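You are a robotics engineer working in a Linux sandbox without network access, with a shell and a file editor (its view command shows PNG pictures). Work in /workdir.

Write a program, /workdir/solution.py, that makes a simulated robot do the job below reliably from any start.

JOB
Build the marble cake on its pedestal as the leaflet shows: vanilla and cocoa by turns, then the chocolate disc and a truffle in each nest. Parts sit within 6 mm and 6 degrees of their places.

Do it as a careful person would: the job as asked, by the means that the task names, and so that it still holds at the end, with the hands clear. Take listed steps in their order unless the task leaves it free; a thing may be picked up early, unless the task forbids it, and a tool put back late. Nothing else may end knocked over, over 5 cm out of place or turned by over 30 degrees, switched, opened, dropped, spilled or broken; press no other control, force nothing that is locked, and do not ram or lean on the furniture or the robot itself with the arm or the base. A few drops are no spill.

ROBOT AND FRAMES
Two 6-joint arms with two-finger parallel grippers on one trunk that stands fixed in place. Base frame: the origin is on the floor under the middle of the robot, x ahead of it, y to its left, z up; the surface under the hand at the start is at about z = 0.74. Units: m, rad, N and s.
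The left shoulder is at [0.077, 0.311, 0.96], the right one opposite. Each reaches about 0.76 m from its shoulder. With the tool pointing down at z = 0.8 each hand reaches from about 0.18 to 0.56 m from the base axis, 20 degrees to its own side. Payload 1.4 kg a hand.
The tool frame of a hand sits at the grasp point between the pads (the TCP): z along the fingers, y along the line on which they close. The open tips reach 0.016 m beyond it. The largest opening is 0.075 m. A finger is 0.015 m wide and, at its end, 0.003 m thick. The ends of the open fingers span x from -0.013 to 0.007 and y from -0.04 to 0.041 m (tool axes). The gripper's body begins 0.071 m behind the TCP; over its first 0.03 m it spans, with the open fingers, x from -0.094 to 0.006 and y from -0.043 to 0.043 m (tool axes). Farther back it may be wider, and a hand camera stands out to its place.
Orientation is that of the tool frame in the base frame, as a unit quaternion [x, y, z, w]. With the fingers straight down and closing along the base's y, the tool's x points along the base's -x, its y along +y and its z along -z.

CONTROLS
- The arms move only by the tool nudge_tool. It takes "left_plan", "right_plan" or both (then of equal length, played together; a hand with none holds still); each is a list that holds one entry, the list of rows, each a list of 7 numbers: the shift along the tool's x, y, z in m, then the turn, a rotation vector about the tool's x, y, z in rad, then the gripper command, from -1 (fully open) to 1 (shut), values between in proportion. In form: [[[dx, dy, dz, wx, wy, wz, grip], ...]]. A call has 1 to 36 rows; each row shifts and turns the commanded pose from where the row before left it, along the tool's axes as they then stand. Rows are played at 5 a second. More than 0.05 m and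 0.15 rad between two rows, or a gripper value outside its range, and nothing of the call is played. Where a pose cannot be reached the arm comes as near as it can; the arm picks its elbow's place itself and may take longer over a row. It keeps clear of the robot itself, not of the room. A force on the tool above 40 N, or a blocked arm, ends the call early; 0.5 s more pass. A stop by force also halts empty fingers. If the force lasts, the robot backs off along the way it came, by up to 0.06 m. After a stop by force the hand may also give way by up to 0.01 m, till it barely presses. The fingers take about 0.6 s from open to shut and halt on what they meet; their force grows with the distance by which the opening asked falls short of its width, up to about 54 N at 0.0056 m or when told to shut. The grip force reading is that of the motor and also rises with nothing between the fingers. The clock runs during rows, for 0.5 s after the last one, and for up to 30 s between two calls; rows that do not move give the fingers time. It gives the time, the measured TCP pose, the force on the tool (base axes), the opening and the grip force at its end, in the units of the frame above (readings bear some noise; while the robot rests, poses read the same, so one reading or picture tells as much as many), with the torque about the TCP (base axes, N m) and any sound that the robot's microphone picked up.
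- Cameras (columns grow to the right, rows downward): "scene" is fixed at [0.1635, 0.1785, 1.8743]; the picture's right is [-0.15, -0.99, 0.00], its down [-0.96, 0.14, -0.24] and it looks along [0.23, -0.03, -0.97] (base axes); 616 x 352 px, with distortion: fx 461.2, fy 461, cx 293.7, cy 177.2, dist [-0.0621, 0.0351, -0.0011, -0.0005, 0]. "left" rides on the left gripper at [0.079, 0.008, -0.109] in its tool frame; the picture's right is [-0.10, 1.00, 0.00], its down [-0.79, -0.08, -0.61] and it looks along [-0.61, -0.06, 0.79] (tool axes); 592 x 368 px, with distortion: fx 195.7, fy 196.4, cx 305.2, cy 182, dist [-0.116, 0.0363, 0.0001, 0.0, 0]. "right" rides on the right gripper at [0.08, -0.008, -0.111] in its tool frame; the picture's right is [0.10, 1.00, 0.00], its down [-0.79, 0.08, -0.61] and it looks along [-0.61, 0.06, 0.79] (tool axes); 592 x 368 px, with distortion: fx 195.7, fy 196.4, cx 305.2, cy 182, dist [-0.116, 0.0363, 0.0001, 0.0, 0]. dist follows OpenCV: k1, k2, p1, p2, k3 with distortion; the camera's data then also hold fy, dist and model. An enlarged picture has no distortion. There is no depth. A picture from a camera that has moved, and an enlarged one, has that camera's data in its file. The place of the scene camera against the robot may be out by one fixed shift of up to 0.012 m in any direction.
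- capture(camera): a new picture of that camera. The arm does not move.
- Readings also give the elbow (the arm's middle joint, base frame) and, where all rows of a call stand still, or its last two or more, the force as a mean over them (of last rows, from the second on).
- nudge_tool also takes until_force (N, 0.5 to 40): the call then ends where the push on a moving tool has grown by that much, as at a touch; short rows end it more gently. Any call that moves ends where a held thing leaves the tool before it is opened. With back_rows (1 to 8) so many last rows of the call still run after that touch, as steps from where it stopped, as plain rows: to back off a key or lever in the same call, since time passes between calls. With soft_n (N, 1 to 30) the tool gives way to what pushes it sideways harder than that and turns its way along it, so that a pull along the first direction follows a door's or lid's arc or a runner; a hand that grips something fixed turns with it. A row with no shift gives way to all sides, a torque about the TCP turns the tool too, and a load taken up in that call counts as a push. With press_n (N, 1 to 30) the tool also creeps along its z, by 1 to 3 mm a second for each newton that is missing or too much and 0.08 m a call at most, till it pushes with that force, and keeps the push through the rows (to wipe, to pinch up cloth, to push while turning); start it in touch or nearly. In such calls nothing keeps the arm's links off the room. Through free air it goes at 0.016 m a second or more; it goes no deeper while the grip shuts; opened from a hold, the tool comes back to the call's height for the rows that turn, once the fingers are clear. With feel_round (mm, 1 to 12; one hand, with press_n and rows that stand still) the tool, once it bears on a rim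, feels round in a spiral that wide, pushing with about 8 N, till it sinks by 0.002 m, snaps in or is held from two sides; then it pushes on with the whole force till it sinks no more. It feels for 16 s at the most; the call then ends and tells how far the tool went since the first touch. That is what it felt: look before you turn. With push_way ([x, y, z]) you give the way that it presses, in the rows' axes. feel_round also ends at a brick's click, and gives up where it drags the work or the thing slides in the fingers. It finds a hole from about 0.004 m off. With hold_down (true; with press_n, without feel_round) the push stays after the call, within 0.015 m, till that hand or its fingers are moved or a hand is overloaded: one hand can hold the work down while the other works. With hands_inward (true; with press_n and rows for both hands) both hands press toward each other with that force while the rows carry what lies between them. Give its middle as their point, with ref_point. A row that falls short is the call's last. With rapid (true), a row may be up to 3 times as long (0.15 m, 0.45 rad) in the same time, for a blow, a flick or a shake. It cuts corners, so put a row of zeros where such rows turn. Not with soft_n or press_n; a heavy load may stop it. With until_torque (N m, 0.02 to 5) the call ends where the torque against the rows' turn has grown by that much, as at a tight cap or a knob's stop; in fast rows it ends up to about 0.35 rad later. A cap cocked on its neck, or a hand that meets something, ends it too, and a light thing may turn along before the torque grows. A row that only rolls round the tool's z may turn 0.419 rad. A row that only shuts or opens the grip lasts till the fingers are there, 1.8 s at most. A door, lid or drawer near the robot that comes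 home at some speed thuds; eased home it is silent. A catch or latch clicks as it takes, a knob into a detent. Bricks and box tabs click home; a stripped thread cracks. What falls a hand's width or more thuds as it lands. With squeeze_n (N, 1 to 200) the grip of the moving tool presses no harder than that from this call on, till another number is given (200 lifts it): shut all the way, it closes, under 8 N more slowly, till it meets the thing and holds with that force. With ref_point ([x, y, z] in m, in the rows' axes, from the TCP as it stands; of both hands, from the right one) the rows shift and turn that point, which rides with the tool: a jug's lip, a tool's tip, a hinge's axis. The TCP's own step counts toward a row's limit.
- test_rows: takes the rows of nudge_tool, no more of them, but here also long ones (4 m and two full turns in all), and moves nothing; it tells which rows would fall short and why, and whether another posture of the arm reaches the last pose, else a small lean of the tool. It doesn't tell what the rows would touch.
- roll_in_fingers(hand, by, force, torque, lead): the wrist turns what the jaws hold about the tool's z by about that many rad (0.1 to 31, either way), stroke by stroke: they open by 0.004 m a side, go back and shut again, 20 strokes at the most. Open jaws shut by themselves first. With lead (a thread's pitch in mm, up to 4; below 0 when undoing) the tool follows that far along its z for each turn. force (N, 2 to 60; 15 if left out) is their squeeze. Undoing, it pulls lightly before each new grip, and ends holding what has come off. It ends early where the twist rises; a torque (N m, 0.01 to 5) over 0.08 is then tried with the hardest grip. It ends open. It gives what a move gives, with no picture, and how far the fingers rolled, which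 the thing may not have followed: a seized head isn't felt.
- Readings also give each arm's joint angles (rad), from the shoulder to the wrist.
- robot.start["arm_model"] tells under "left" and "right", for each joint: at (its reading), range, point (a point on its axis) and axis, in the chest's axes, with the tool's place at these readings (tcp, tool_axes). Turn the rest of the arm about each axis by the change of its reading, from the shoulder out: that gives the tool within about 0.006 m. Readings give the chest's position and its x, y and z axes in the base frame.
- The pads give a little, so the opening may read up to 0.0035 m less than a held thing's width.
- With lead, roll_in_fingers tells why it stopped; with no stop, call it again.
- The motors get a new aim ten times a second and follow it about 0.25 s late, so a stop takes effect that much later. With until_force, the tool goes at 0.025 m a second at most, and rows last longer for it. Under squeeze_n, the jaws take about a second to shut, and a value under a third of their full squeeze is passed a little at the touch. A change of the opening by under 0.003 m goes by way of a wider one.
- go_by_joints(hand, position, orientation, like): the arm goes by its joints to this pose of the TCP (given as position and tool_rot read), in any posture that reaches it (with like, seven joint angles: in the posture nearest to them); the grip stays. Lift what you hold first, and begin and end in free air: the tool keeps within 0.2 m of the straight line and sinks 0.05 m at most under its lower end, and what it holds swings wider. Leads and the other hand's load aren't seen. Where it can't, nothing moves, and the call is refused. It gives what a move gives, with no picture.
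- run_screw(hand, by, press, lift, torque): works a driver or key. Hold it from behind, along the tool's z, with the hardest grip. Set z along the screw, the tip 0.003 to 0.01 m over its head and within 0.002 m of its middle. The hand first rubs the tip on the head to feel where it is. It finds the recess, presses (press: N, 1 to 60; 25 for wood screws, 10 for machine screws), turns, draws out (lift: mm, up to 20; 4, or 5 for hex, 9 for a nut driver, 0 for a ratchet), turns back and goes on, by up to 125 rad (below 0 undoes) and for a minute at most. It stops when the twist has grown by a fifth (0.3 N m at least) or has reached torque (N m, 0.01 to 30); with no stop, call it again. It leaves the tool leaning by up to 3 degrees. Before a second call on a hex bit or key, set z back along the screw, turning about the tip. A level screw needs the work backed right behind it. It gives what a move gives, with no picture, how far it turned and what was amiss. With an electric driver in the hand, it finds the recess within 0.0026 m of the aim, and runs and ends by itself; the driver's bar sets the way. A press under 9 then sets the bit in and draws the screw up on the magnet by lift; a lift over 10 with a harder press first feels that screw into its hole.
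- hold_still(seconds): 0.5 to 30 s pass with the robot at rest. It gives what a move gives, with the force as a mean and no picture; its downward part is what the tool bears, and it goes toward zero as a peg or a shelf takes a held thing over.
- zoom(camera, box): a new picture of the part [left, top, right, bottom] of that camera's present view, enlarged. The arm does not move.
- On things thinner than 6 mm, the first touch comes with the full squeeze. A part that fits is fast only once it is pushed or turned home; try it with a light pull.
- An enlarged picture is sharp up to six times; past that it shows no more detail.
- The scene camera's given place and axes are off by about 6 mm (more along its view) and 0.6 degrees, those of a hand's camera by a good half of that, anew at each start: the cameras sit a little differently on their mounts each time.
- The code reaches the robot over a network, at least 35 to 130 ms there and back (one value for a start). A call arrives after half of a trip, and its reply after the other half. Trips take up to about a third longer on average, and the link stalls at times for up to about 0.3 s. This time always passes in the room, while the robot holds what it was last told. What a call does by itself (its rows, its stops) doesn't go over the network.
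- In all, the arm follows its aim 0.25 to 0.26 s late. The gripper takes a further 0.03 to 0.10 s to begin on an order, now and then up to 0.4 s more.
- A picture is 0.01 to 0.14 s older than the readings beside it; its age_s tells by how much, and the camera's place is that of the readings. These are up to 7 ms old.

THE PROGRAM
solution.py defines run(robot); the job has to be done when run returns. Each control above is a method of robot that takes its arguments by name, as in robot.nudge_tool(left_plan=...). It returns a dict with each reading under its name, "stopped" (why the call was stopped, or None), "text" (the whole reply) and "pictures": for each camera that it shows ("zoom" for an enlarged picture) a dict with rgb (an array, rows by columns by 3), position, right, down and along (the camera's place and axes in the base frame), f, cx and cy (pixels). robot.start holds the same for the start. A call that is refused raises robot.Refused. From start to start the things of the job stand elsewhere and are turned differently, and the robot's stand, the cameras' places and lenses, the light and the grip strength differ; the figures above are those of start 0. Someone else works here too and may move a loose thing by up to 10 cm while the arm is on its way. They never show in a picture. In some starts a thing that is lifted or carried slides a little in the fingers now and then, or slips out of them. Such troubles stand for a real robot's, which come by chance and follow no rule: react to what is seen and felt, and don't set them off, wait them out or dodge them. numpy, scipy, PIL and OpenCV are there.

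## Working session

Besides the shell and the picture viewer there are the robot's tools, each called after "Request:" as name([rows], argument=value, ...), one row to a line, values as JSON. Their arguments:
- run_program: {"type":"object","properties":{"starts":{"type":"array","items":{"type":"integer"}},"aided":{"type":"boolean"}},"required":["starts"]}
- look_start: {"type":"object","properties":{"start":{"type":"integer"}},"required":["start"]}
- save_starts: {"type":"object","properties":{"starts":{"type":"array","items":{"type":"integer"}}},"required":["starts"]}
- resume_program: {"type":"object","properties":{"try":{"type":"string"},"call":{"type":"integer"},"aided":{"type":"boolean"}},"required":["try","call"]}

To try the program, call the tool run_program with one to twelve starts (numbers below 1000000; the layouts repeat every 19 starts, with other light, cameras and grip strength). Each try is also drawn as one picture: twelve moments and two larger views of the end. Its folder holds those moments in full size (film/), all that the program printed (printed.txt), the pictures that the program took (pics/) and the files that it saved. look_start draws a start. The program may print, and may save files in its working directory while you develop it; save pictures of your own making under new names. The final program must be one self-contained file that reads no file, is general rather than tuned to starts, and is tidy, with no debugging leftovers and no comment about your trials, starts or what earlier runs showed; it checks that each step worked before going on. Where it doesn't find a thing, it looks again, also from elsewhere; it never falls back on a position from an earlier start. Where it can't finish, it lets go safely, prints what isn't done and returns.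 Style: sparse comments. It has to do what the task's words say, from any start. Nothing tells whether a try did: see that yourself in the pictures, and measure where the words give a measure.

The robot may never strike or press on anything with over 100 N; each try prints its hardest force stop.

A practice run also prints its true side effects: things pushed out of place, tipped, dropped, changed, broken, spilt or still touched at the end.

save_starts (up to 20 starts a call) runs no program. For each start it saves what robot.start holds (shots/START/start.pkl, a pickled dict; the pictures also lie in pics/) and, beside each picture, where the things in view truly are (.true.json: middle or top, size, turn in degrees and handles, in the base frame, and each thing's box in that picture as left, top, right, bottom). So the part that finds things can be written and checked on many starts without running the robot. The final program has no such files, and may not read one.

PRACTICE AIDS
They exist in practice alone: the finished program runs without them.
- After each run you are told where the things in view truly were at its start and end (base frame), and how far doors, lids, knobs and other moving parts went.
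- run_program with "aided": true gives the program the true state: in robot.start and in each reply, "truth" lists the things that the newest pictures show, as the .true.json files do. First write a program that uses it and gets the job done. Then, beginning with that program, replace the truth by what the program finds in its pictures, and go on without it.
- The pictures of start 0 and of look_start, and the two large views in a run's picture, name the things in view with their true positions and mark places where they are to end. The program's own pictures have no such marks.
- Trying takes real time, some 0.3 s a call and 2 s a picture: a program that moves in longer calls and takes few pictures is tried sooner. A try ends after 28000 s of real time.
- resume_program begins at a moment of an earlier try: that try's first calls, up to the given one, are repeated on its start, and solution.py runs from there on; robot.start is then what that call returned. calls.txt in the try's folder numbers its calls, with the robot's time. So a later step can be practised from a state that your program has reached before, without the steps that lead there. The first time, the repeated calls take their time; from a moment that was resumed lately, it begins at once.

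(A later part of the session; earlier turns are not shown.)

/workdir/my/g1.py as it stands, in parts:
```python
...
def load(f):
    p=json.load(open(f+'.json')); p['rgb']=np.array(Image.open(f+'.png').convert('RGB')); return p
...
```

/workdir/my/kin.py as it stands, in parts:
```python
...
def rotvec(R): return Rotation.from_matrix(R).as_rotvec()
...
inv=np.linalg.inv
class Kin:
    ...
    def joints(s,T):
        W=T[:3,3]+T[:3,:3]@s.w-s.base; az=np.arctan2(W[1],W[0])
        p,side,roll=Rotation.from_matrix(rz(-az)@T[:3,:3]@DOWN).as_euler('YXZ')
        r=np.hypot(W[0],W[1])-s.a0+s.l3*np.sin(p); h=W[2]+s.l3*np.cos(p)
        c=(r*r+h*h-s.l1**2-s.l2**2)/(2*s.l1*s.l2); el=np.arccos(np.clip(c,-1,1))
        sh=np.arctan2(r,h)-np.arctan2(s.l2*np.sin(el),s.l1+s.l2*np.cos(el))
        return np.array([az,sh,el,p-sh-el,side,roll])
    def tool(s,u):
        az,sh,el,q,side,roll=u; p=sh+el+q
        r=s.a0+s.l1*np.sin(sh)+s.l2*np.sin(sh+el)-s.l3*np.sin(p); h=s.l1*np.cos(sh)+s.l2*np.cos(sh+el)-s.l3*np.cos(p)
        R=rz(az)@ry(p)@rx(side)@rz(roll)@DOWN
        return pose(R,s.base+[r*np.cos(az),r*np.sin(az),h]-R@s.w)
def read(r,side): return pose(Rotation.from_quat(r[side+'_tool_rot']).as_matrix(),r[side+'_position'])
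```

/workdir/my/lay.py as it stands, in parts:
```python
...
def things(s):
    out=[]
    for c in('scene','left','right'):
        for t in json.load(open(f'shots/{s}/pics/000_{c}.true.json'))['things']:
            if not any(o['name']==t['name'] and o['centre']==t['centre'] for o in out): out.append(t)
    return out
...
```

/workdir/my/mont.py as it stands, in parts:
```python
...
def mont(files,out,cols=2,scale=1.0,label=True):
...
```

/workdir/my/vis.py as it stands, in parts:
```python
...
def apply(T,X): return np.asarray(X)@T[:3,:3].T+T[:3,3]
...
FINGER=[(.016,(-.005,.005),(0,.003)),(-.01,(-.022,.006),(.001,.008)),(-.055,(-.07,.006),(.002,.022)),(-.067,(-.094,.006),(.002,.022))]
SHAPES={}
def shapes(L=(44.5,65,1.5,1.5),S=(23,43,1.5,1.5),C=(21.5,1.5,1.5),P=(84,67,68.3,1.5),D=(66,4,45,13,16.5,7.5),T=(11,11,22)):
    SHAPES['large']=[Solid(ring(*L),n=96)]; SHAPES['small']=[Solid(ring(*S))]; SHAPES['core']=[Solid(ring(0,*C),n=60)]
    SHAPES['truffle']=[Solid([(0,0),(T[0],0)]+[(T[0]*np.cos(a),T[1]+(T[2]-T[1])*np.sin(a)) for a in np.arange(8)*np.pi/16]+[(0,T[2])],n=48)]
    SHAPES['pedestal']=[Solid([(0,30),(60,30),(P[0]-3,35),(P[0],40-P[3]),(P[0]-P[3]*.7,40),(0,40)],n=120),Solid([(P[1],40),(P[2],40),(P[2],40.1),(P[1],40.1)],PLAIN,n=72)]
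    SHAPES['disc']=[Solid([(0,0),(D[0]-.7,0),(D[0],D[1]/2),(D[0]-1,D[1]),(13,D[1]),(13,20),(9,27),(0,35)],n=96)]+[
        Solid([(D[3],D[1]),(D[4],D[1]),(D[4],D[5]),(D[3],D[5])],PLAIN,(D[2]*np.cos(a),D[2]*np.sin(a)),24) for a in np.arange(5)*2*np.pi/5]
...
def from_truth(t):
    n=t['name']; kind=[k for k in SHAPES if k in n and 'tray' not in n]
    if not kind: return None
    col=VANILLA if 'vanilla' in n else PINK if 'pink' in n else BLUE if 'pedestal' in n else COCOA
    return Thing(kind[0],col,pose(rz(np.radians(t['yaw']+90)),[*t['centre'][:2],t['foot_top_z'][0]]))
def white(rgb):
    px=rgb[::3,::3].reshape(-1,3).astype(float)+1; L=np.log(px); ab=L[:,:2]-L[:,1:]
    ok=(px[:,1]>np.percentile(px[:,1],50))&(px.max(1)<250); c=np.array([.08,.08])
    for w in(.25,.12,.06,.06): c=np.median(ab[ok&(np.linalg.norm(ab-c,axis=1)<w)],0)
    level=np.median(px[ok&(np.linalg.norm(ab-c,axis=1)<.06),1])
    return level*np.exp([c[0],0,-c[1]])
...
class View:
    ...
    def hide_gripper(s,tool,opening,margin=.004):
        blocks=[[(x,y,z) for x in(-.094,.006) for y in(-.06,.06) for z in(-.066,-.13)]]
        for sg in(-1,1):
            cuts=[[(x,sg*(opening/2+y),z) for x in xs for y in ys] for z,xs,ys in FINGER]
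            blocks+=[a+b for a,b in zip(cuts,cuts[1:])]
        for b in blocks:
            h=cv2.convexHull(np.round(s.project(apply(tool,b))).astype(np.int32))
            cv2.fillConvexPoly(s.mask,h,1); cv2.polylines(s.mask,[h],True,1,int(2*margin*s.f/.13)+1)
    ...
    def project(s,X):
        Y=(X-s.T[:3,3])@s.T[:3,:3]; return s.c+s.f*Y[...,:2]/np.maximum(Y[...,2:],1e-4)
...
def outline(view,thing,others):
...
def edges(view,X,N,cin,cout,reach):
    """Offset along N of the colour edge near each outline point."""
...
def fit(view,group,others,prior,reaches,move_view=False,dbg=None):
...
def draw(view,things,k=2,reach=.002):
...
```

Request:
run_program(starts=[0,5,15,9,21,31], aided=true)

```text
start 0: the program ran to its end; ended at 260 s after 205 calls; force stops 0; side effects: none; picture: runs/005_start0/film.png
truly, at the start (base frame, m): cake pedestal middle [0.411, 0.264, 0.76], turned -86.0 degrees; large vanilla ring middle [0.326, 0.619, 0.758], turned -88.0 degrees; small cocoa ring middle [0.309, 0.075, 0.758], turned -90.0 degrees; vanilla core middle [0.426, -0.028, 0.758], turned -90.0 degrees; large cocoa ring middle [0.332, 0.463, 0.758], turned -88.0 degrees; small vanilla ring middle [0.325, -0.112, 0.758], turned -21.0 degrees; cocoa core middle [0.505, -0.257, 0.754], turned 73.0 degrees; large vanilla ring middle [0.482, 0.624, 0.758], turned -88.0 degrees; small cocoa ring middle [0.429, 0.075, 0.758], turned -90.0 degrees; vanilla core middle [0.391, -0.219, 0.754], turned -15.0 degrees; marbled chocolate disc middle [0.488, 0.468, 0.761], turned -88.0 degrees; pink truffle middle [0.515, 0.08, 0.755], turned -76.0 degrees; pink truffle middle [0.522, 0.042, 0.755], turned -90.0 degrees; pink truffle middle [0.522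, -0.013, 0.755], turned -90.0 degrees; pink truffle middle [0.497, -0.067, 0.755], turned 140.0 degrees; pink truffle middle [0.503, -0.148, 0.755], turned 176.0 degrees
truly, at the end (base frame, m): cake pedestal middle [0.411, 0.264, 0.76], turned -86.0 degrees; large vanilla ring middle [0.326, 0.619, 0.758], turned -88.0 degrees; small cocoa ring middle [0.309, 0.075, 0.758], turned -90.0 degrees; vanilla core middle [0.426, -0.028, 0.758], turned -90.0 degrees; large cocoa ring middle [0.332, 0.463, 0.758], turned -88.0 degrees; small vanilla ring middle [0.325, -0.112, 0.758], turned -21.0 degrees; cocoa core middle [0.505, -0.257, 0.754], turned 73.0 degrees; large vanilla ring middle [0.482, 0.624, 0.758], turned -88.0 degrees; small cocoa ring middle [0.429, 0.075, 0.758], turned -90.0 degrees; vanilla core middle [0.391, -0.219, 0.754], turned -15.0 degrees; marbled chocolate disc middle [0.488, 0.468, 0.761], turned -88.0 degrees; pink truffle middle [0.515, 0.08, 0.755], turned -76.0 degrees; pink truffle middle [0.522, 0.042, 0.755], turned -90.0 degrees; pink truffle middle [0.522, -0.013, 0.755], turned -90.0 degrees; pink truffle middle [0.497, -0.067, 0.755], turned 140.0 degrees; pink truffle middle [0.503, -0.148, 0.755], turned 176.0 degrees

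start 5: the program ran to its end; ended at 247 s after 205 calls; force stops 0; side effects: none; picture: runs/005_start5/film.png
truly, at the start (base frame, m): cake pedestal middle [0.311, 0.151, 0.76], turned 168.0 degrees; large vanilla ring middle [0.264, 0.516, 0.758], turned -88.0 degrees; small cocoa ring middle [0.259, -0.025, 0.758], turned -90.0 degrees; vanilla core middle [0.41, -0.125, 0.758], turned 139.0 degrees; large cocoa ring middle [0.27, 0.36, 0.758], turned -88.0 degrees; small vanilla ring middle [0.259, -0.145, 0.758], turned -90.0 degrees; cocoa core middle [0.424, -0.333, 0.754], turned -47.0 degrees; large vanilla ring middle [0.419, 0.522, 0.758], turned -88.0 degrees; small cocoa ring middle [0.379, -0.025, 0.758], turned -90.0 degrees; vanilla core middle [0.339, -0.336, 0.754], turned -173.0 degrees; marbled chocolate disc middle [0.426, 0.366, 0.761], turned -88.0 degrees; pink truffle middle [0.472, -0.003, 0.755], turned -90.0 degrees; pink truffle middle [0.492, -0.046, 0.755], turned 89.0 degrees; pink truffle middle [0.472, -0.113, 0.755], turned -90.0 degrees; pink truffle middle [0.472, -0.168, 0.755], turned -90.0 degrees; pink truffle middle [0.447, -0.23, 0.755], turned -150.0 degrees
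truly, at the end (base frame, m): cake pedestal middle [0.311, 0.151, 0.76], turned 168.0 degrees; large vanilla ring middle [0.264, 0.516, 0.758], turned -88.0 degrees; small cocoa ring middle [0.259, -0.025, 0.758], turned -90.0 degrees; vanilla core middle [0.41, -0.125, 0.758], turned 139.0 degrees; large cocoa ring middle [0.27, 0.36, 0.758], turned -88.0 degrees; small vanilla ring middle [0.259, -0.145, 0.758], turned -90.0 degrees; cocoa core middle [0.424, -0.333, 0.754], turned -47.0 degrees; large vanilla ring middle [0.419, 0.522, 0.758], turned -88.0 degrees; small cocoa ring middle [0.379, -0.025, 0.758], turned -90.0 degrees; vanilla core middle [0.339, -0.336, 0.754], turned -173.0 degrees; marbled chocolate disc middle [0.426, 0.366, 0.761], turned -88.0 degrees; pink truffle middle [0.472, -0.003, 0.755], turned -90.0 degrees; pink truffle middle [0.492, -0.046, 0.755], turned 89.0 degrees; pink truffle middle [0.472, -0.113, 0.755], turned -90.0 degrees; pink truffle middle [0.472, -0.168, 0.755], turned -90.0 degrees; pink truffle middle [0.447, -0.23, 0.755], turned -150.0 degrees

start 15: the program ran to its end; ended at 250 s after 205 calls; force stops 0; side effects: none; picture: runs/005_start15/film.png
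truly, at the start (base frame, m): cake pedestal middle [0.484, 0.205, 0.76], turned -90.0 degrees; large vanilla ring middle [0.385, 0.566, 0.758], turned -90.0 degrees; small cocoa ring middle [0.359, 0.025, 0.758], turned -90.0 degrees; vanilla core middle [0.314, 0.183, 0.754], turned -23.0 degrees; large cocoa ring middle [0.384, 0.41, 0.758], turned -90.0 degrees; small vanilla ring middle [0.454, -0.284, 0.754], turned -98.0 degrees; cocoa core middle [0.51, -0.079, 0.758], turned -136.0 degrees; large vanilla ring middle [0.541, 0.565, 0.758], turned -90.0 degrees; small cocoa ring middle [0.479, 0.025, 0.758], turned -90.0 degrees; vanilla core middle [0.367, -0.184, 0.758], turned -135.0 degrees; marbled chocolate disc middle [0.54, 0.409, 0.761], turned -90.0 degrees; pink truffle middle [0.572, 0.047, 0.755], turned -90.0 degrees; pink truffle middle [0.572, -0.008, 0.755], turned -90.0 degrees; pink truffle middle [0.585, -0.051, 0.755], turned -99.0 degrees; pink truffle middle [0.58, -0.127, 0.755], turned 134.0 degrees; pink truffle middle [0.572, -0.173, 0.755], turned -90.0 degrees
truly, at the end (base frame, m): cake pedestal middle [0.484, 0.205, 0.76], turned -90.0 degrees; large vanilla ring middle [0.385, 0.566, 0.758], turned -90.0 degrees; small cocoa ring middle [0.358, 0.021, 0.758], turned -89.0 degrees; vanilla core middle [0.306, 0.186, 0.754], turned -24.0 degrees; large cocoa ring middle [0.384, 0.41, 0.758], turned -90.0 degrees; small vanilla ring middle [0.454, -0.284, 0.754], turned -98.0 degrees; cocoa core middle [0.51, -0.081, 0.758], turned -135.0 degrees; large vanilla ring middle [0.541, 0.565, 0.758], turned -90.0 degrees; small cocoa ring middle [0.478, 0.022, 0.758], turned -89.0 degrees; vanilla core middle [0.369, -0.188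, 0.758], turned -134.0 degrees; marbled chocolate disc middle [0.54, 0.409, 0.761], turned -90.0 degrees; pink truffle middle [0.571, 0.045, 0.755], turned -89.0 degrees; pink truffle middle [0.571, -0.009, 0.755], turned -89.0 degrees; pink truffle middle [0.585, -0.052, 0.755], turned -99.0 degrees; pink truffle middle [0.581, -0.128, 0.755], turned 134.0 degrees; pink truffle middle [0.574, -0.174, 0.755], turned -89.0 degrees

start 9: the program ran to its end; ended at 244 s after 205 calls; force stops 0; side effects: none; picture: runs/005_start9/film.png
truly, at the start (base frame, m): cake pedestal middle [0.378, 0.223, 0.76], turned -93.0 degrees; large vanilla ring middle [0.256, 0.578, 0.758], turned -87.0 degrees; small cocoa ring middle [0.259, 0.025, 0.758], turned -90.0 degrees; vanilla core middle [0.376, -0.078, 0.758], turned -90.0 degrees; large cocoa ring middle [0.265, 0.422, 0.758], turned -87.0 degrees; small vanilla ring middle [0.273, -0.129, 0.758], turned 146.0 degrees; cocoa core middle [0.385, -0.156, 0.758], turned 54.0 degrees; large vanilla ring middle [0.412, 0.587, 0.758], turned -87.0 degrees; small cocoa ring middle [0.379, 0.025, 0.758], turned -90.0 degrees; vanilla core middle [0.453, -0.25, 0.754], turned 63.0 degrees; marbled chocolate disc middle [0.421, 0.431, 0.761], turned -87.0 degrees; pink truffle middle [0.472, 0.047, 0.755], turned -90.0 degrees; pink truffle middle [0.472, -0.008, 0.755], turned -90.0 degrees; pink truffle middle [0.472, -0.063, 0.755], turned -90.0 degrees; pink truffle middle [0.472, -0.118, 0.755], turned -90.0 degrees; pink truffle middle [0.472, -0.173, 0.755], turned -90.0 degrees
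truly, at the end (base frame, m): cake pedestal middle [0.378, 0.223, 0.76], turned -93.0 degrees; large vanilla ring middle [0.256, 0.578, 0.758], turned -87.0 degrees; small cocoa ring middle [0.259, 0.025, 0.758], turned -90.0 degrees; vanilla core middle [0.376, -0.078, 0.758], turned -90.0 degrees; large cocoa ring middle [0.265, 0.422, 0.758], turned -87.0 degrees; small vanilla ring middle [0.273, -0.129, 0.758], turned 146.0 degrees; cocoa core middle [0.385, -0.156, 0.758], turned 54.0 degrees; large vanilla ring middle [0.412, 0.587, 0.758], turned -87.0 degrees; small cocoa ring middle [0.379, 0.025, 0.758], turned -90.0 degrees; vanilla core middle [0.453, -0.25, 0.754], turned 63.0 degrees; marbled chocolate disc middle [0.421, 0.431, 0.761], turned -87.0 degrees; pink truffle middle [0.472, 0.047, 0.755], turned -90.0 degrees; pink truffle middle [0.472, -0.008, 0.755], turned -90.0 degrees; pink truffle middle [0.472, -0.063, 0.755], turned -90.0 degrees; pink truffle middle [0.472, -0.118, 0.755], turned -90.0 degrees; pink truffle middle [0.472, -0.173, 0.755], turned -90.0 degrees

start 21: the program ran to its end; ended at 262 s after 205 calls; force stops 0; side effects: none; picture: runs/005_start21/film.png
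truly, at the start (base frame, m): cake pedestal middle [0.427, 0.167, 0.76], turned -93.0 degrees; large vanilla ring middle [0.306, 0.518, 0.758], turned -90.0 degrees; small cocoa ring middle [0.309, -0.025, 0.758], turned -90.0 degrees; vanilla core middle [0.273, 0.156, 0.754], turned -131.0 degrees; large cocoa ring middle [0.307, 0.362, 0.758], turned -90.0 degrees; small vanilla ring middle [0.309, -0.145, 0.758], turned -90.0 degrees; cocoa core middle [0.486, -0.335, 0.754], turned 42.0 degrees; large vanilla ring middle [0.462, 0.519, 0.758], turned -90.0 degrees; small cocoa ring middle [0.427, -0.103, 0.758], turned 113.0 degrees; vanilla core middle [0.287, -0.296, 0.754], turned -78.0 degrees; marbled chocolate disc middle [0.463, 0.363, 0.761], turned -90.0 degrees; pink truffle middle [0.522, -0.003, 0.755], turned -90.0 degrees; pink truffle middle [0.522, -0.058, 0.755], turned -90.0 degrees; pink truffle middle [0.522, -0.113, 0.755], turned -90.0 degrees; pink truffle middle [0.522, -0.168, 0.755], turned -90.0 degrees; pink truffle middle [0.532, -0.206, 0.755], turned -93.0 degrees
truly, at the end (base frame, m): cake pedestal middle [0.427, 0.167, 0.76], turned -93.0 degrees; large vanilla ring middle [0.306, 0.518, 0.758], turned -90.0 degrees; small cocoa ring middle [0.309, -0.025, 0.758], turned -90.0 degrees; vanilla core middle [0.273, 0.156, 0.754], turned -131.0 degrees; large cocoa ring middle [0.307, 0.362, 0.758], turned -90.0 degrees; small vanilla ring middle [0.309, -0.145, 0.758], turned -90.0 degrees; cocoa core middle [0.486, -0.335, 0.754], turned 42.0 degrees; large vanilla ring middle [0.462, 0.519, 0.758], turned -90.0 degrees; small cocoa ring middle [0.427, -0.103, 0.758], turned 113.0 degrees; vanilla core middle [0.287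, -0.296, 0.754], turned -78.0 degrees; marbled chocolate disc middle [0.463, 0.363, 0.761], turned -90.0 degrees; pink truffle middle [0.522, -0.003, 0.755], turned -90.0 degrees; pink truffle middle [0.522, -0.058, 0.755], turned -90.0 degrees; pink truffle middle [0.522, -0.113, 0.755], turned -90.0 degrees; pink truffle middle [0.522, -0.168, 0.755], turned -90.0 degrees; pink truffle middle [0.532, -0.206, 0.755], turned -93.0 degrees

start 31: the program ran to its end; ended at 252 s after 205 calls; force stops 0; side effects: none; picture: runs/005_start31/film.png
truly, at the start (base frame, m): cake pedestal middle [0.434, 0.255, 0.76], turned -90.0 degrees; large vanilla ring middle [0.326, 0.608, 0.758], turned -90.0 degrees; small cocoa ring middle [0.309, 0.075, 0.758], turned -90.0 degrees; vanilla core middle [0.497, -0.205, 0.754], turned 26.0 degrees; large cocoa ring middle [0.326, 0.452, 0.758], turned -90.0 degrees; small vanilla ring middle [0.309, -0.045, 0.758], turned -90.0 degrees; cocoa core middle [0.419, -0.066, 0.758], turned -65.0 degrees; large vanilla ring middle [0.482, 0.608, 0.758], turned -90.0 degrees; small cocoa ring middle [0.424, 0.046, 0.758], turned 64.0 degrees; vanilla core middle [0.398, -0.198, 0.754], turned 0.0 degrees; marbled chocolate disc middle [0.482, 0.452, 0.761], turned -90.0 degrees; pink truffle middle [0.522, 0.097, 0.755], turned -90.0 degrees; pink truffle middle [0.522, 0.042, 0.755], turned -90.0 degrees; pink truffle middle [0.522, -0.013, 0.755], turned -90.0 degrees; pink truffle middle [0.522, -0.068, 0.755], turned -90.0 degrees; pink truffle middle [0.526, -0.145, 0.755], turned -160.0 degrees
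truly, at the end (base frame, m): cake pedestal middle [0.434, 0.255, 0.76], turned -90.0 degrees; large vanilla ring middle [0.326, 0.608, 0.758], turned -90.0 degrees; small cocoa ring middle [0.309, 0.075, 0.758], turned -90.0 degrees; vanilla core middle [0.497, -0.205, 0.754], turned 26.0 degrees; large cocoa ring middle [0.326, 0.452, 0.758], turned -90.0 degrees; small vanilla ring middle [0.309, -0.045, 0.758], turned -90.0 degrees; cocoa core middle [0.419, -0.066, 0.758], turned -65.0 degrees; large vanilla ring middle [0.482, 0.608, 0.758], turned -90.0 degrees; small cocoa ring middle [0.424, 0.046, 0.758], turned 64.0 degrees; vanilla core middle [0.398, -0.198, 0.754], turned 0.0 degrees; marbled chocolate disc middle [0.482, 0.452, 0.761], turned -90.0 degrees; pink truffle middle [0.522, 0.097, 0.755], turned -90.0 degrees; pink truffle middle [0.522, 0.042, 0.755], turned -90.0 degrees; pink truffle middle [0.522, -0.013, 0.755], turned -90.0 degrees; pink truffle middle [0.522, -0.068, 0.755], turned -90.0 degrees; pink truffle middle [0.526, -0.145, 0.755], turned -160.0 degrees
```

```bash
cd /workdir; cat > my/plot.py <<'E'
import numpy as np,cv2
from PIL import Image
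COL=[(220,0,0),(0,160,0),(0,0,230),(200,140,0),(160,0,160),(0,150,150)]
def panel(series,xr,yr,title='',w=300,h=220,grid=(10,5),line=False):
    im=np.full((h,w,3),255,np.uint8); f=lambda x,y:(int((x-xr[0])/(xr[1]-xr[0])*(w-1)),int((yr[1]-y)/(yr[1]-yr[0])*(h-1)))
    for x in np.arange(np.ceil(xr[0]/grid[0]),xr[1]/grid[0])*grid[0]: cv2.line(im,f(x,yr[0]),f(x,yr[1]),(225,)*3 if x else (150,)*3)
    for y in np.arange(np.ceil(yr[0]/grid[1]),yr[1]/grid[1])*grid[1]: cv2.line(im,f(xr[0],y),f(xr[1],y),(225,)*3 if y else (150,)*3)
    for k,(X,Y) in enumerate(series):
        for x,y in zip(X,Y): cv2.circle(im,f(x,y),2,COL[k%6],-1)
        if line: cv2.polylines(im,[np.array([f(x,y) for x,y in zip(X,Y)])],False,COL[k%6])
    cv2.putText(im,title,(3,12),0,.45,(0,0,0)); cv2.rectangle(im,(0,0),(w-1,h-1),(0,0,0)); return Image.fromarray(im)
E
cat > my/fr2.py <<'E'
import sys,pickle; sys.path.insert(0,'/workdir/my')
from kin import *; from plot import *; from mont import *
def twist(A,B): return np.r_[A[:3,3]-B[:3,3],rotvec(A[:3,:3]@B[:3,:3].T)]
def jac(K,u): T=K.tool(u); return np.array([twist(K.tool(u+1e-5*e),T)/1e-5 for e in np.eye(6)]).T
ims=[]
for s in (0,5,15,9,21,31):
    st,log=pickle.load(open(f'runs/005_start{s}/log.pkl','rb')); K=Kin(st,'left'); R=[]
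    for a,b in zip(log,log[1:]):
        if b['tag'][0]!='pulse': continue
        _,hold,A=b['tag']; js=np.nonzero(A)[0]; Ta,Tb=read(a['r'],'left'),read(b['r'],'left'); w=np.array([10,10,10,1,1,1.])
        dq=np.linalg.lstsq(jac(K,K.joints(Ta))[:,js]*w[:,None],twist(Tb,Ta)*w,rcond=None)[0]
        for j,x in zip(js,dq): R.append((j,hold,A[j]*1e3,x*np.sign(A[j])*1e3))
    R=np.array(R)
    for j in range(5): ims.append(panel([R[(R[:,0]==j)&(R[:,1]==h)][:,2:].T for h in(1,2,4)],(-45,45),(-3,30),f's{s} J{j+1}',330,180))
mont(ims,'my/a.png',5)
E
python my/fr2.py
```

```text
(no output)
```

View /workdir/my/a.png

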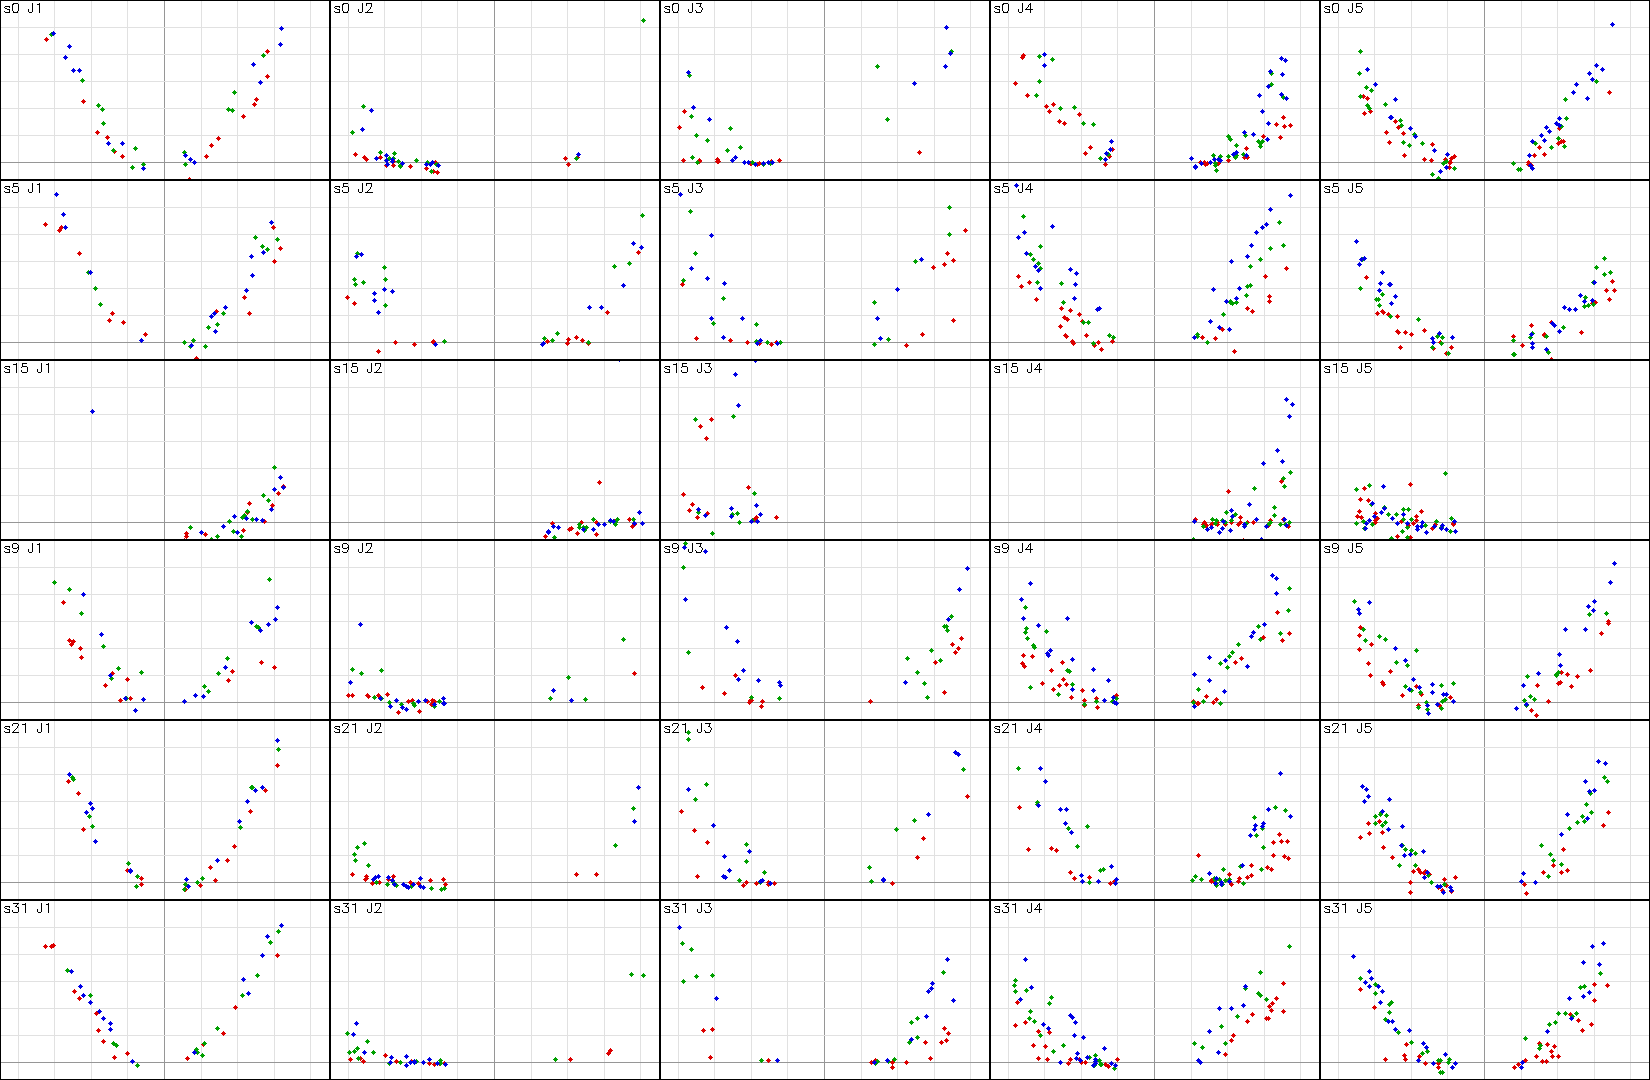

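```bash
cd /workdir; cat > my/fr3.py <<'E'
import sys,pickle; sys.path.insert(0,'/workdir/my')
from kin import *
np.set_printoptions(precision=0,suppress=True,linewidth=200)
st,log=pickle.load(open(f'runs/005_start15/log.pkl','rb')); K=Kin(st,'left')
for i in list(range(9,20))+[30,50,100]:
    e=log[i]; q=K.joints(read(e['r'],'left')); print(i,1e3*e['cmd'][:3,3],e['r']['left_position'],1e3*(K.joints(e['cmd'])-q),e['r']['left_force'],[l for l in e['r']['text'].split('\n') if not l.startswith(('left_','right_','chest','time','left joints'))])
print(log[10]['r'].keys())
E
python my/fr3.py; head -30 runs/005_start15/calls.txt | cut -c1-200 | tail -8
```

```text
9 [444. 205. 860.] [0.4405, 0.2048, 0.8637] [  4.  14. -10.  -7.  -8. -15.] [-2.2, 1.1, 0.1] []
10 [560. 409. 840.] [0.5596, 0.4096, 0.8419] [  2.  36. -54.  62. -11.  -4.] [-1.8, -0.9, 0.7] ["left hand out of reach, approached as far as the arm can: row 15 (row 15: the arm can't take that pose from this posture; short by 0.01 m and 0.0 rad)"]
11 [480. 409. 820.] [0.4655, 0.4038, 0.8065] [  7.   4. -68.  26. -11.  -0.] [3.3, 1.1, -0.3] []
12 [484. 205. 870.] [0.469, 0.204, 0.8497] [ 11.   4. -92.  51.  -6. -13.] [-0.1, 1.0, -2.2] []
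13 [470. 205. 851.] [0.4592, 0.2054, 0.8462] [  5.  17. -52.  16.  -0.  -1.] [1.6, -0.3, 0.0] []
14 [460. 214. 842.] [0.4487, 0.2122, 0.8355] [ 12.   9. -45.  13.  -1.  -0.] [1.8, -0.2, -1.0] []
15 [446. 208. 831.] [0.4347, 0.207, 0.8238] [  9.  13. -55.  24.   1.   1.] [1.5, -0.1, -0.8] []
16 [432. 208. 817.] [0.4224, 0.2087, 0.8134] [  3.  17. -47.  17.   0.  -1.] [2.7, 0.0, -0.2] []
17 [423. 214. 811.] [0.4117, 0.2122, 0.8051] [ 13.   7. -40.  13.  -0.  -0.] [2.3, 0.3, 0.7] []
18 [410. 213. 801.] [0.4011, 0.2129, 0.7971] [  5.  12. -42.  20.   1.  -1.] [2.3, -0.5, 0.2] []
19 [401. 218. 795.] [0.3986, 0.2149, 0.795] [ 13.  19. -30.  25.  -3.   0.] [4.0, -1.1, 2.7] []
30 [398. 221. 794.] [0.3966, 0.2161, 0.7936] [ 16.  14. -22.  26.  -2.  -0.] [3.0, -1.8, 2.4] []
50 [394. 219. 792.] [0.3924, 0.2152, 0.792] [ 15.   9. -16.  21.  -5.  -1.] [1.6, 0.0, 3.4] []
100 [279. -51. 863.] [0.2734, -0.0632, 0.8712] [26. -0. 23.  2. -9. 17.] [0.3, 1.4, 0.2] []
dict_keys(['stopped', 'text', 'time', 'left_position', 'left_tool_rot', 'left_force', 'left_ft_torque', 'left_opening', 'left_grip_force', 'left_joint angles', 'left_elbow', 'left hand out of reach, approached as far as the arm can', 'right_position', 'right_tool_rot', 'right_force', 'right_ft_torque', 'right_opening', 'right_grip_force', 'right_joint angles', 'right_elbow', "left joints allow a turn about the tool's z of", 'chest position', 'chest axes', 'pictures'])
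23 24.1 s zoom
24 24.1 s zoom
25 26.6 s nudge_tool
26 27.6 s nudge_tool
27 28.7 s nudge_tool
28 30.3 s nudge_tool
29 31.3 s nudge_tool
30 32.5 s nudge_tool
```

```bash
cd /workdir; cat > my/f1.py <<'E'
import sys,pickle,json; sys.path.insert(0,'/workdir/my')
from vis import *; from mont import *
np.set_printoptions(precision=1,suppress=True,linewidth=220)
ims=[]
for s,side in((0,'left'),(31,'right')):
    st,log=pickle.load(open(f'runs/005_start{s}/log.pkl','rb'))
    for e in [e for e in log if e['side']==side and e['tag']=='finger'][::3]:
        v=View(e['pics'][0]); tool=read(e['r'],side); w=e['r'][side+'_opening']
        for sg in((-1,1) if w>.01 else (1,)):
            c=v.project(apply(tool,[.004,sg*w/2,.0])).astype(int); k=4
            im=cv2.resize(cv2.convertScaleAbs(v.rgb[c[1]-60:c[1]+70,c[0]-60:c[0]+60],alpha=1.5),None,fx=k,fy=k,interpolation=cv2.INTER_CUBIC)
            for z,xs,ys in FINGER[:2]:
                P=[v.project(apply(tool,[x,sg*(w/2+y),z])) for x,y in((xs[0],ys[0]),(xs[1],ys[0]),(xs[1],ys[1]),(xs[0],ys[1]))]
                cv2.polylines(im,[((np.array(P)-c+60.5)*k).astype(np.int32)],True,(0,255,0))
            ims.append(Image.fromarray(im))
mont(ims,'my/a.png',3,.8)
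for s in(0,5,15,9,21,31):
    st,log=pickle.load(open(f'runs/005_start{s}/log.pkl','rb'))
    for side in('left','right'):
        L=[e for e in log if e['side']==side and e['tag']=='finger']; M=inv(read(L[0]['r'],side))@View(L[0]['pics'][0]).T
        print(s,side,[e['r'][side+'_opening'] for e in L],L[0]['r'][side+'_grip_force'],1e3*M[:3,3],np.degrees(rotvec(M[:3,:3])),L[0]['pics'][0]['f'])
E
python my/f1.py
```

```text
0 left [0.0, 0.0221, 0.049, 0.075] 39.8 [  78.5    7.4 -108.5] [-28.3 -31.4  91.7] 554.1
0 right [0.0, 0.022, 0.0489, 0.075] 41.6 [  80.2   -7.5 -110.9] [-30.6 -27.7  81. ] 554.1
5 left [0.0001, 0.0218, 0.0489, 0.0749] 39.2 [  80.2    7.7 -110.9] [-28.4 -31.5  91.8] 554.1
5 right [0.0, 0.0218, 0.0489, 0.0747] 37.3 [  80.1   -7.5 -111.1] [-30.6 -27.7  81.1] 554.1
15 left [0.0, 0.0221, 0.0488, 0.0749] 44.1 [  80.3    8.4 -110.5] [-28.5 -31.5  91.8] 554.1
15 right [0.0, 0.0219, 0.0489, 0.0752] 40.0 [  80.4   -8.1 -111.3] [-30.5 -27.8  81. ] 554.1
9 left [0.0, 0.022, 0.0492, 0.0751] 39.0 [  80.2    8.6 -110.5] [-28.4 -31.5  91.8] 554.1
9 right [0.0, 0.022, 0.049, 0.0749] 39.9 [  80.5   -8.1 -111.2] [-30.6 -27.6  81.1] 554.1
21 left [0.0, 0.0218, 0.049, 0.075] 38.5 [  80.5    7.3 -110.5] [-28.4 -31.3  91.7] 554.1
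21 right [0.0001, 0.0222, 0.049, 0.0748] 35.5 [  80.2   -8.2 -110.9] [-30.6 -27.6  81.1] 554.1
31 left [0.0003, 0.022, 0.0489, 0.0748] 37.1 [  79.9    7.5 -110.7] [-28.4 -31.2  91.9] 554.1
31 right [0.0001, 0.022, 0.049, 0.0751] 40.7 [  80.6   -8.  -110.7] [-30.7 -27.6  81.2] 554.1
```

View /workdir/my/a.png

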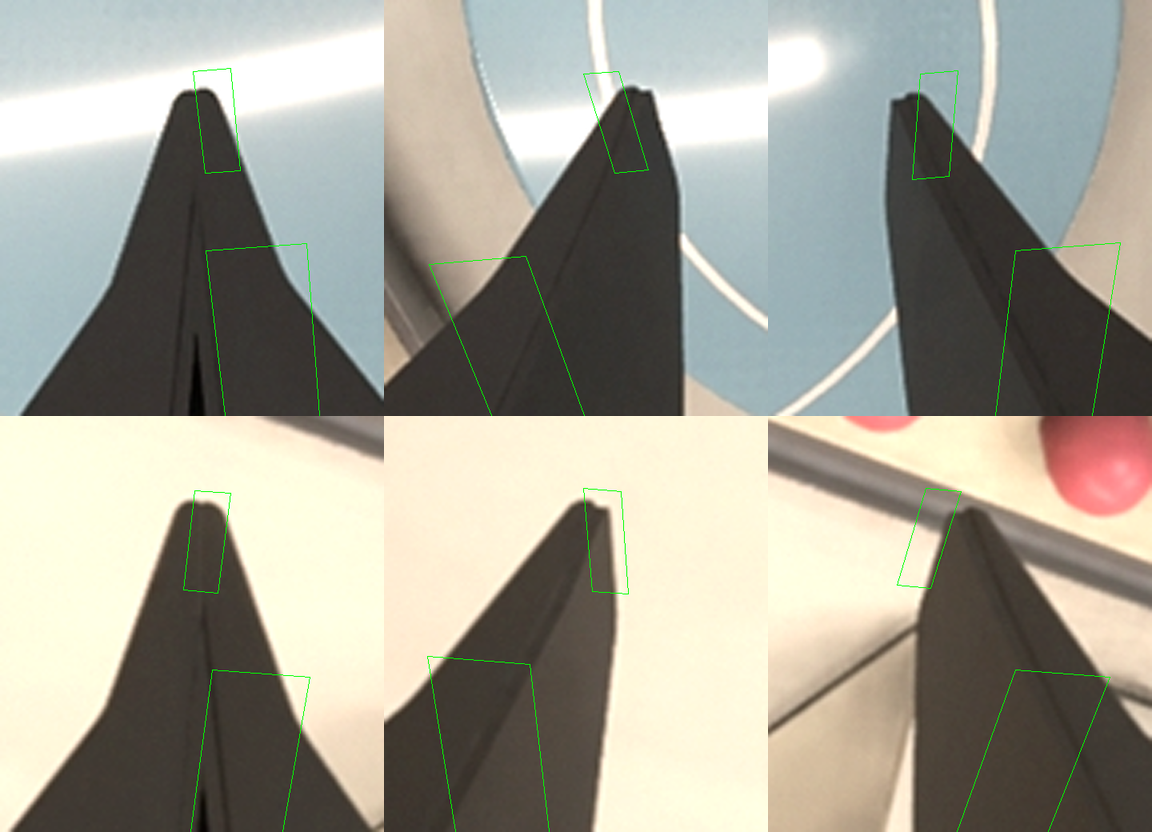

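```bash
cd /workdir; cat > my/g5.py <<'E'
import sys,pickle,json; sys.path.insert(0,'/workdir/my')
from vis import *; from mont import *; import lay,time
import scipy.sparse as sp
np.set_printoptions(precision=2,suppress=True,linewidth=200)
shapes(D=(66,5,46,13,17.3,9),L=(44.5,65,1.5,.5),S=(23,43,1.5,.5),C=(21.5,1.5,.5))
rows=[];names={};prior=[];ims=[]
def var(n,p):
    if n not in names: names[n]=len(names); prior.append(p)
    return names[n]
Y=[];W=[];I=[];Jx=[];V=[]
for run,s in[(4,0),(4,5),(4,15),(4,9),(5,0),(5,5),(5,15),(5,9),(5,21),(5,31)]:
    st,log=pickle.load(open(f'runs/00{run}_start{s}/log.pkl','rb')); TH=[from_truth(t) for t in lay.things(s%19)]
    side='left'; wb=white(st['pictures'][side]['rgb']); E=None
    L=[(e,e['pic']) for e in log[:4]] if run==4 else [(e,p) for e in log[9:12] for p in e['pics']]
    for n,(e,p) in enumerate(L):
        v=View(p,wb); v.hide_gripper(read(e['r'],side),.075); T0=v.T.copy()
        if E is not None: v.T=T0@E
        q,C=fit(v,TH,TH,[.01]*3+[.05]*3,([.03,.03,.02] if E is None else [])+[.01,.006,.004,.002,.0015],True); E=inv(T0)@v.T
        if run==5 and s==9 and n>0: ims.append(Image.fromarray(draw(v,TH,1.3)))
        for ti,t in enumerate(TH):
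            X,N,ci,co=outline(v,t,TH)
            if len(X)<10: continue
            r,px,ok=edges(v,X,N,ci,co,.002); Xl=apply(inv(t.T),X); Nl=N@t.T[:3,:3]; Xc=apply(inv(v.T),X); Nc=N@v.T[:3,:3]
            for i in np.nonzero(ok)[0]:
                f={}
                for k,x in enumerate(np.r_[Nc[i],np.cross(Xc[i],Nc[i])]): f[var(('p',run,s,n,k),.05)]=x
                for k in(0,1): f[var(('o',s,ti,k),.0003)]=N[i,k]
                f[var(('o',s,ti,'yaw'),.006)]=np.cross(Xl[i],Nl[i])[2]
                rad=Nc[i,:2]@Xc[i,:2]; f[var(('c',s,'f'),.05)]=rad; f[var(('c',s,'fy'),.05)]=Nc[i,1]*Xc[i,1]; f[var(('c',s,'k'),.05)]=rad*(Xc[i,:2]@Xc[i,:2])/Xc[i,2]**2
                for k in(0,1): f[var(('c',s,k),.05)]=Nc[i,k]*Xc[i,2]
                for si,so in enumerate(SHAPES[t.kind]):
                    x=Xl[i]-so.at; rr=np.hypot(*x[:2]); d=np.hypot(*(so.v-[rr,x[2]]).T); k=d.argmin()
                    if d[k]<1e-6:
                        key=(t.kind,min(si,1),*np.round(so.v[k]*1e3,1).tolist()); f[var(('s',*key,'r'),.001)]=Nl[i,:2]@x[:2]/rr; f[var(('s',*key,'z'),.0007)]=Nl[i,2]; break
                for k,x in f.items(): I.append(len(Y));Jx.append(k);V.append(x)
                Y.append(r[i]);W.append(1/np.hypot(px[i]*.4,1e-4))
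A=sp.csr_matrix((V,(I,Jx)));Y=np.array(Y);W=np.array(W);x=np.zeros(len(prior))
for it in range(12):
    w=W**2/(1+((Y-A@x)*W/(4 if it<4 else 1.5))**2)**2; H=(A.T@sp.diags(w)@A).toarray()+np.diag(1/np.array(prior)**2); x=np.linalg.solve(H,A.T@(w*Y))
sd=np.sqrt(np.diag(inv(H))); print('median res/sig',np.median(abs((Y-A@x)*W)))
for s in(0,5,15,9,21,31): print(s,[f'{k} {1e3*x[names["c",s,k]]:.1f}±{1e3*sd[names["c",s,k]]:.1f}' for k in('f','fy','k',0,1)])
for n in sorted(n for n in names if n[0]=='s' and n[-1]=='r'):
    a,b=names[n],names[n[:-1]+('z',)]; print(n[1:-1],'dr %.2f±%.2f dz %.2f±%.2f'%(1e3*x[a],1e3*sd[a],1e3*x[b],1e3*sd[b]))
mont(ims,'my/a.png',2)
E
python my/g5.py
```

```text
median res/sig 0.36259835117902184
0 ['f 6.8±2.0', 'fy -8.3±1.7', 'k -0.5±0.2', '0 -2.8±0.4', '1 11.4±3.6']
5 ['f 6.1±2.3', 'fy -9.2±1.7', 'k -0.6±0.3', '0 -2.5±0.5', '1 11.6±3.7']
15 ['f 5.4±2.1', 'fy -5.6±1.7', 'k 0.3±0.2', '0 -1.4±0.5', '1 8.5±3.5']
9 ['f 7.4±2.3', 'fy -6.8±1.6', 'k -0.1±0.2', '0 -2.7±0.5', '1 10.0±3.6']
21 ['f 6.5±3.3', 'fy -6.9±1.8', 'k -0.3±0.9', '0 -0.8±0.9', '1 7.8±4.1']
31 ['f 3.2±3.3', 'fy -7.5±2.1', 'k -1.6±1.1', '0 -2.2±0.8', '1 3.4±4.5']
('core', 0, 20.0, 28.0) dr -0.58±0.25 dz 0.06±0.17
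('core', 0, 21.0, 0.0) dr -1.20±0.34 dz 0.09±0.26
('core', 0, 21.5, 0.5) dr -0.39±0.09 dz 0.97±0.20
('core', 0, 21.5, 26.5) dr -0.18±0.10 dz -0.24±0.21
('disc', 0, 9.0, 27.0) dr -0.18±0.31 dz -0.14±0.34
('disc', 0, 13.0, 20.0) dr -2.18±0.41 dz -0.60±0.65
('disc', 0, 65.0, 5.0) dr 0.43±0.05 dz -0.47±0.12
('disc', 0, 65.3, 0.0) dr 0.62±0.06 dz 0.48±0.14
('disc', 0, 66.0, 2.5) dr 0.05±0.02 dz 0.25±0.12
('disc', 1, 13.0, 5.0) dr -1.09±0.02 dz 3.30±0.10
('disc', 1, 13.0, 9.0) dr -0.76±0.02 dz -0.00±0.09
('disc', 1, 17.3, 5.0) dr -0.21±0.02 dz 2.99±0.10
('disc', 1, 17.3, 9.0) dr -0.07±0.02 dz -0.03±0.10
('large', 0, 44.5, 0.5) dr 0.10±0.03 dz 0.60±0.15
('large', 0, 44.5, 26.5) dr 0.01±0.07 dz -0.90±0.15
('large', 0, 45.0, 0.0) dr 2.03±0.36 dz -1.45±0.31
('large', 0, 46.0, 28.0) dr 0.39±0.42 dz -0.30±0.37
('large', 0, 63.5, 28.0) dr -0.15±0.37 dz -0.76±0.31
('large', 0, 64.5, 0.0) dr -0.29±0.60 dz -0.14±0.47
('large', 0, 65.0, 0.5) dr -0.07±0.03 dz 0.77±0.13
('large', 0, 65.0, 26.5) dr 0.01±0.04 dz -1.01±0.13
('pedestal', 0, 81.0, 35.0) dr -0.31±0.54 dz 0.16±0.59
('pedestal', 0, 83.0, 40.0) dr 0.63±0.17 dz -0.56±0.20
('pedestal', 0, 84.0, 38.5) dr 0.01±0.04 dz 0.13±0.10
('pedestal', 1, 67.0, 40.0) dr -1.11±0.04 dz 0.09±0.11
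('pedestal', 1, 67.0, 40.1) dr -1.13±0.04 dz -0.05±0.12
('pedestal', 1, 68.3, 40.0) dr -0.86±0.04 dz 0.10±0.12
('pedestal', 1, 68.3, 40.1) dr -0.86±0.04 dz 0.32±0.11
('small', 0, 23.0, 0.5) dr 0.26±0.33 dz 1.12±0.38
('small', 0, 23.0, 26.5) dr -0.50±0.32 dz -0.53±0.36
('small', 0, 23.5, 0.0) dr 1.10±0.37 dz 0.31±0.33
('small', 0, 24.5, 28.0) dr 0.09±0.43 dz 0.05±0.39
('small', 0, 41.5, 28.0) dr -0.51±0.22 dz 0.28±0.17
('small', 0, 42.5, 0.0) dr -1.11±0.41 dz -0.11±0.32
('small', 0, 43.0, 0.5) dr -0.01±0.03 dz 1.49±0.11
('small', 0, 43.0, 26.5) dr 0.02±0.04 dz -0.23±0.09
('truffle', 0, 4.2, 21.2) dr 0.51±0.79 dz 0.62±0.39
('truffle', 0, 6.1, 20.1) dr -0.04±0.50 dz 0.68±0.34
('truffle', 0, 7.8, 18.8) dr -0.22±0.49 dz 0.31±0.48
('truffle', 0, 9.1, 17.1) dr -0.07±0.33 dz -0.13±0.49
('truffle', 0, 10.2, 15.2) dr -0.33±0.26 dz -0.12±0.62
('truffle', 0, 10.8, 13.1) dr -0.53±0.13 dz -0.09±0.61
('truffle', 0, 11.0, 0.0) dr -0.43±0.05 dz 0.16±0.10
('truffle', 0, 11.0, 11.0) dr -0.29±0.13 dz 0.06±0.69
```

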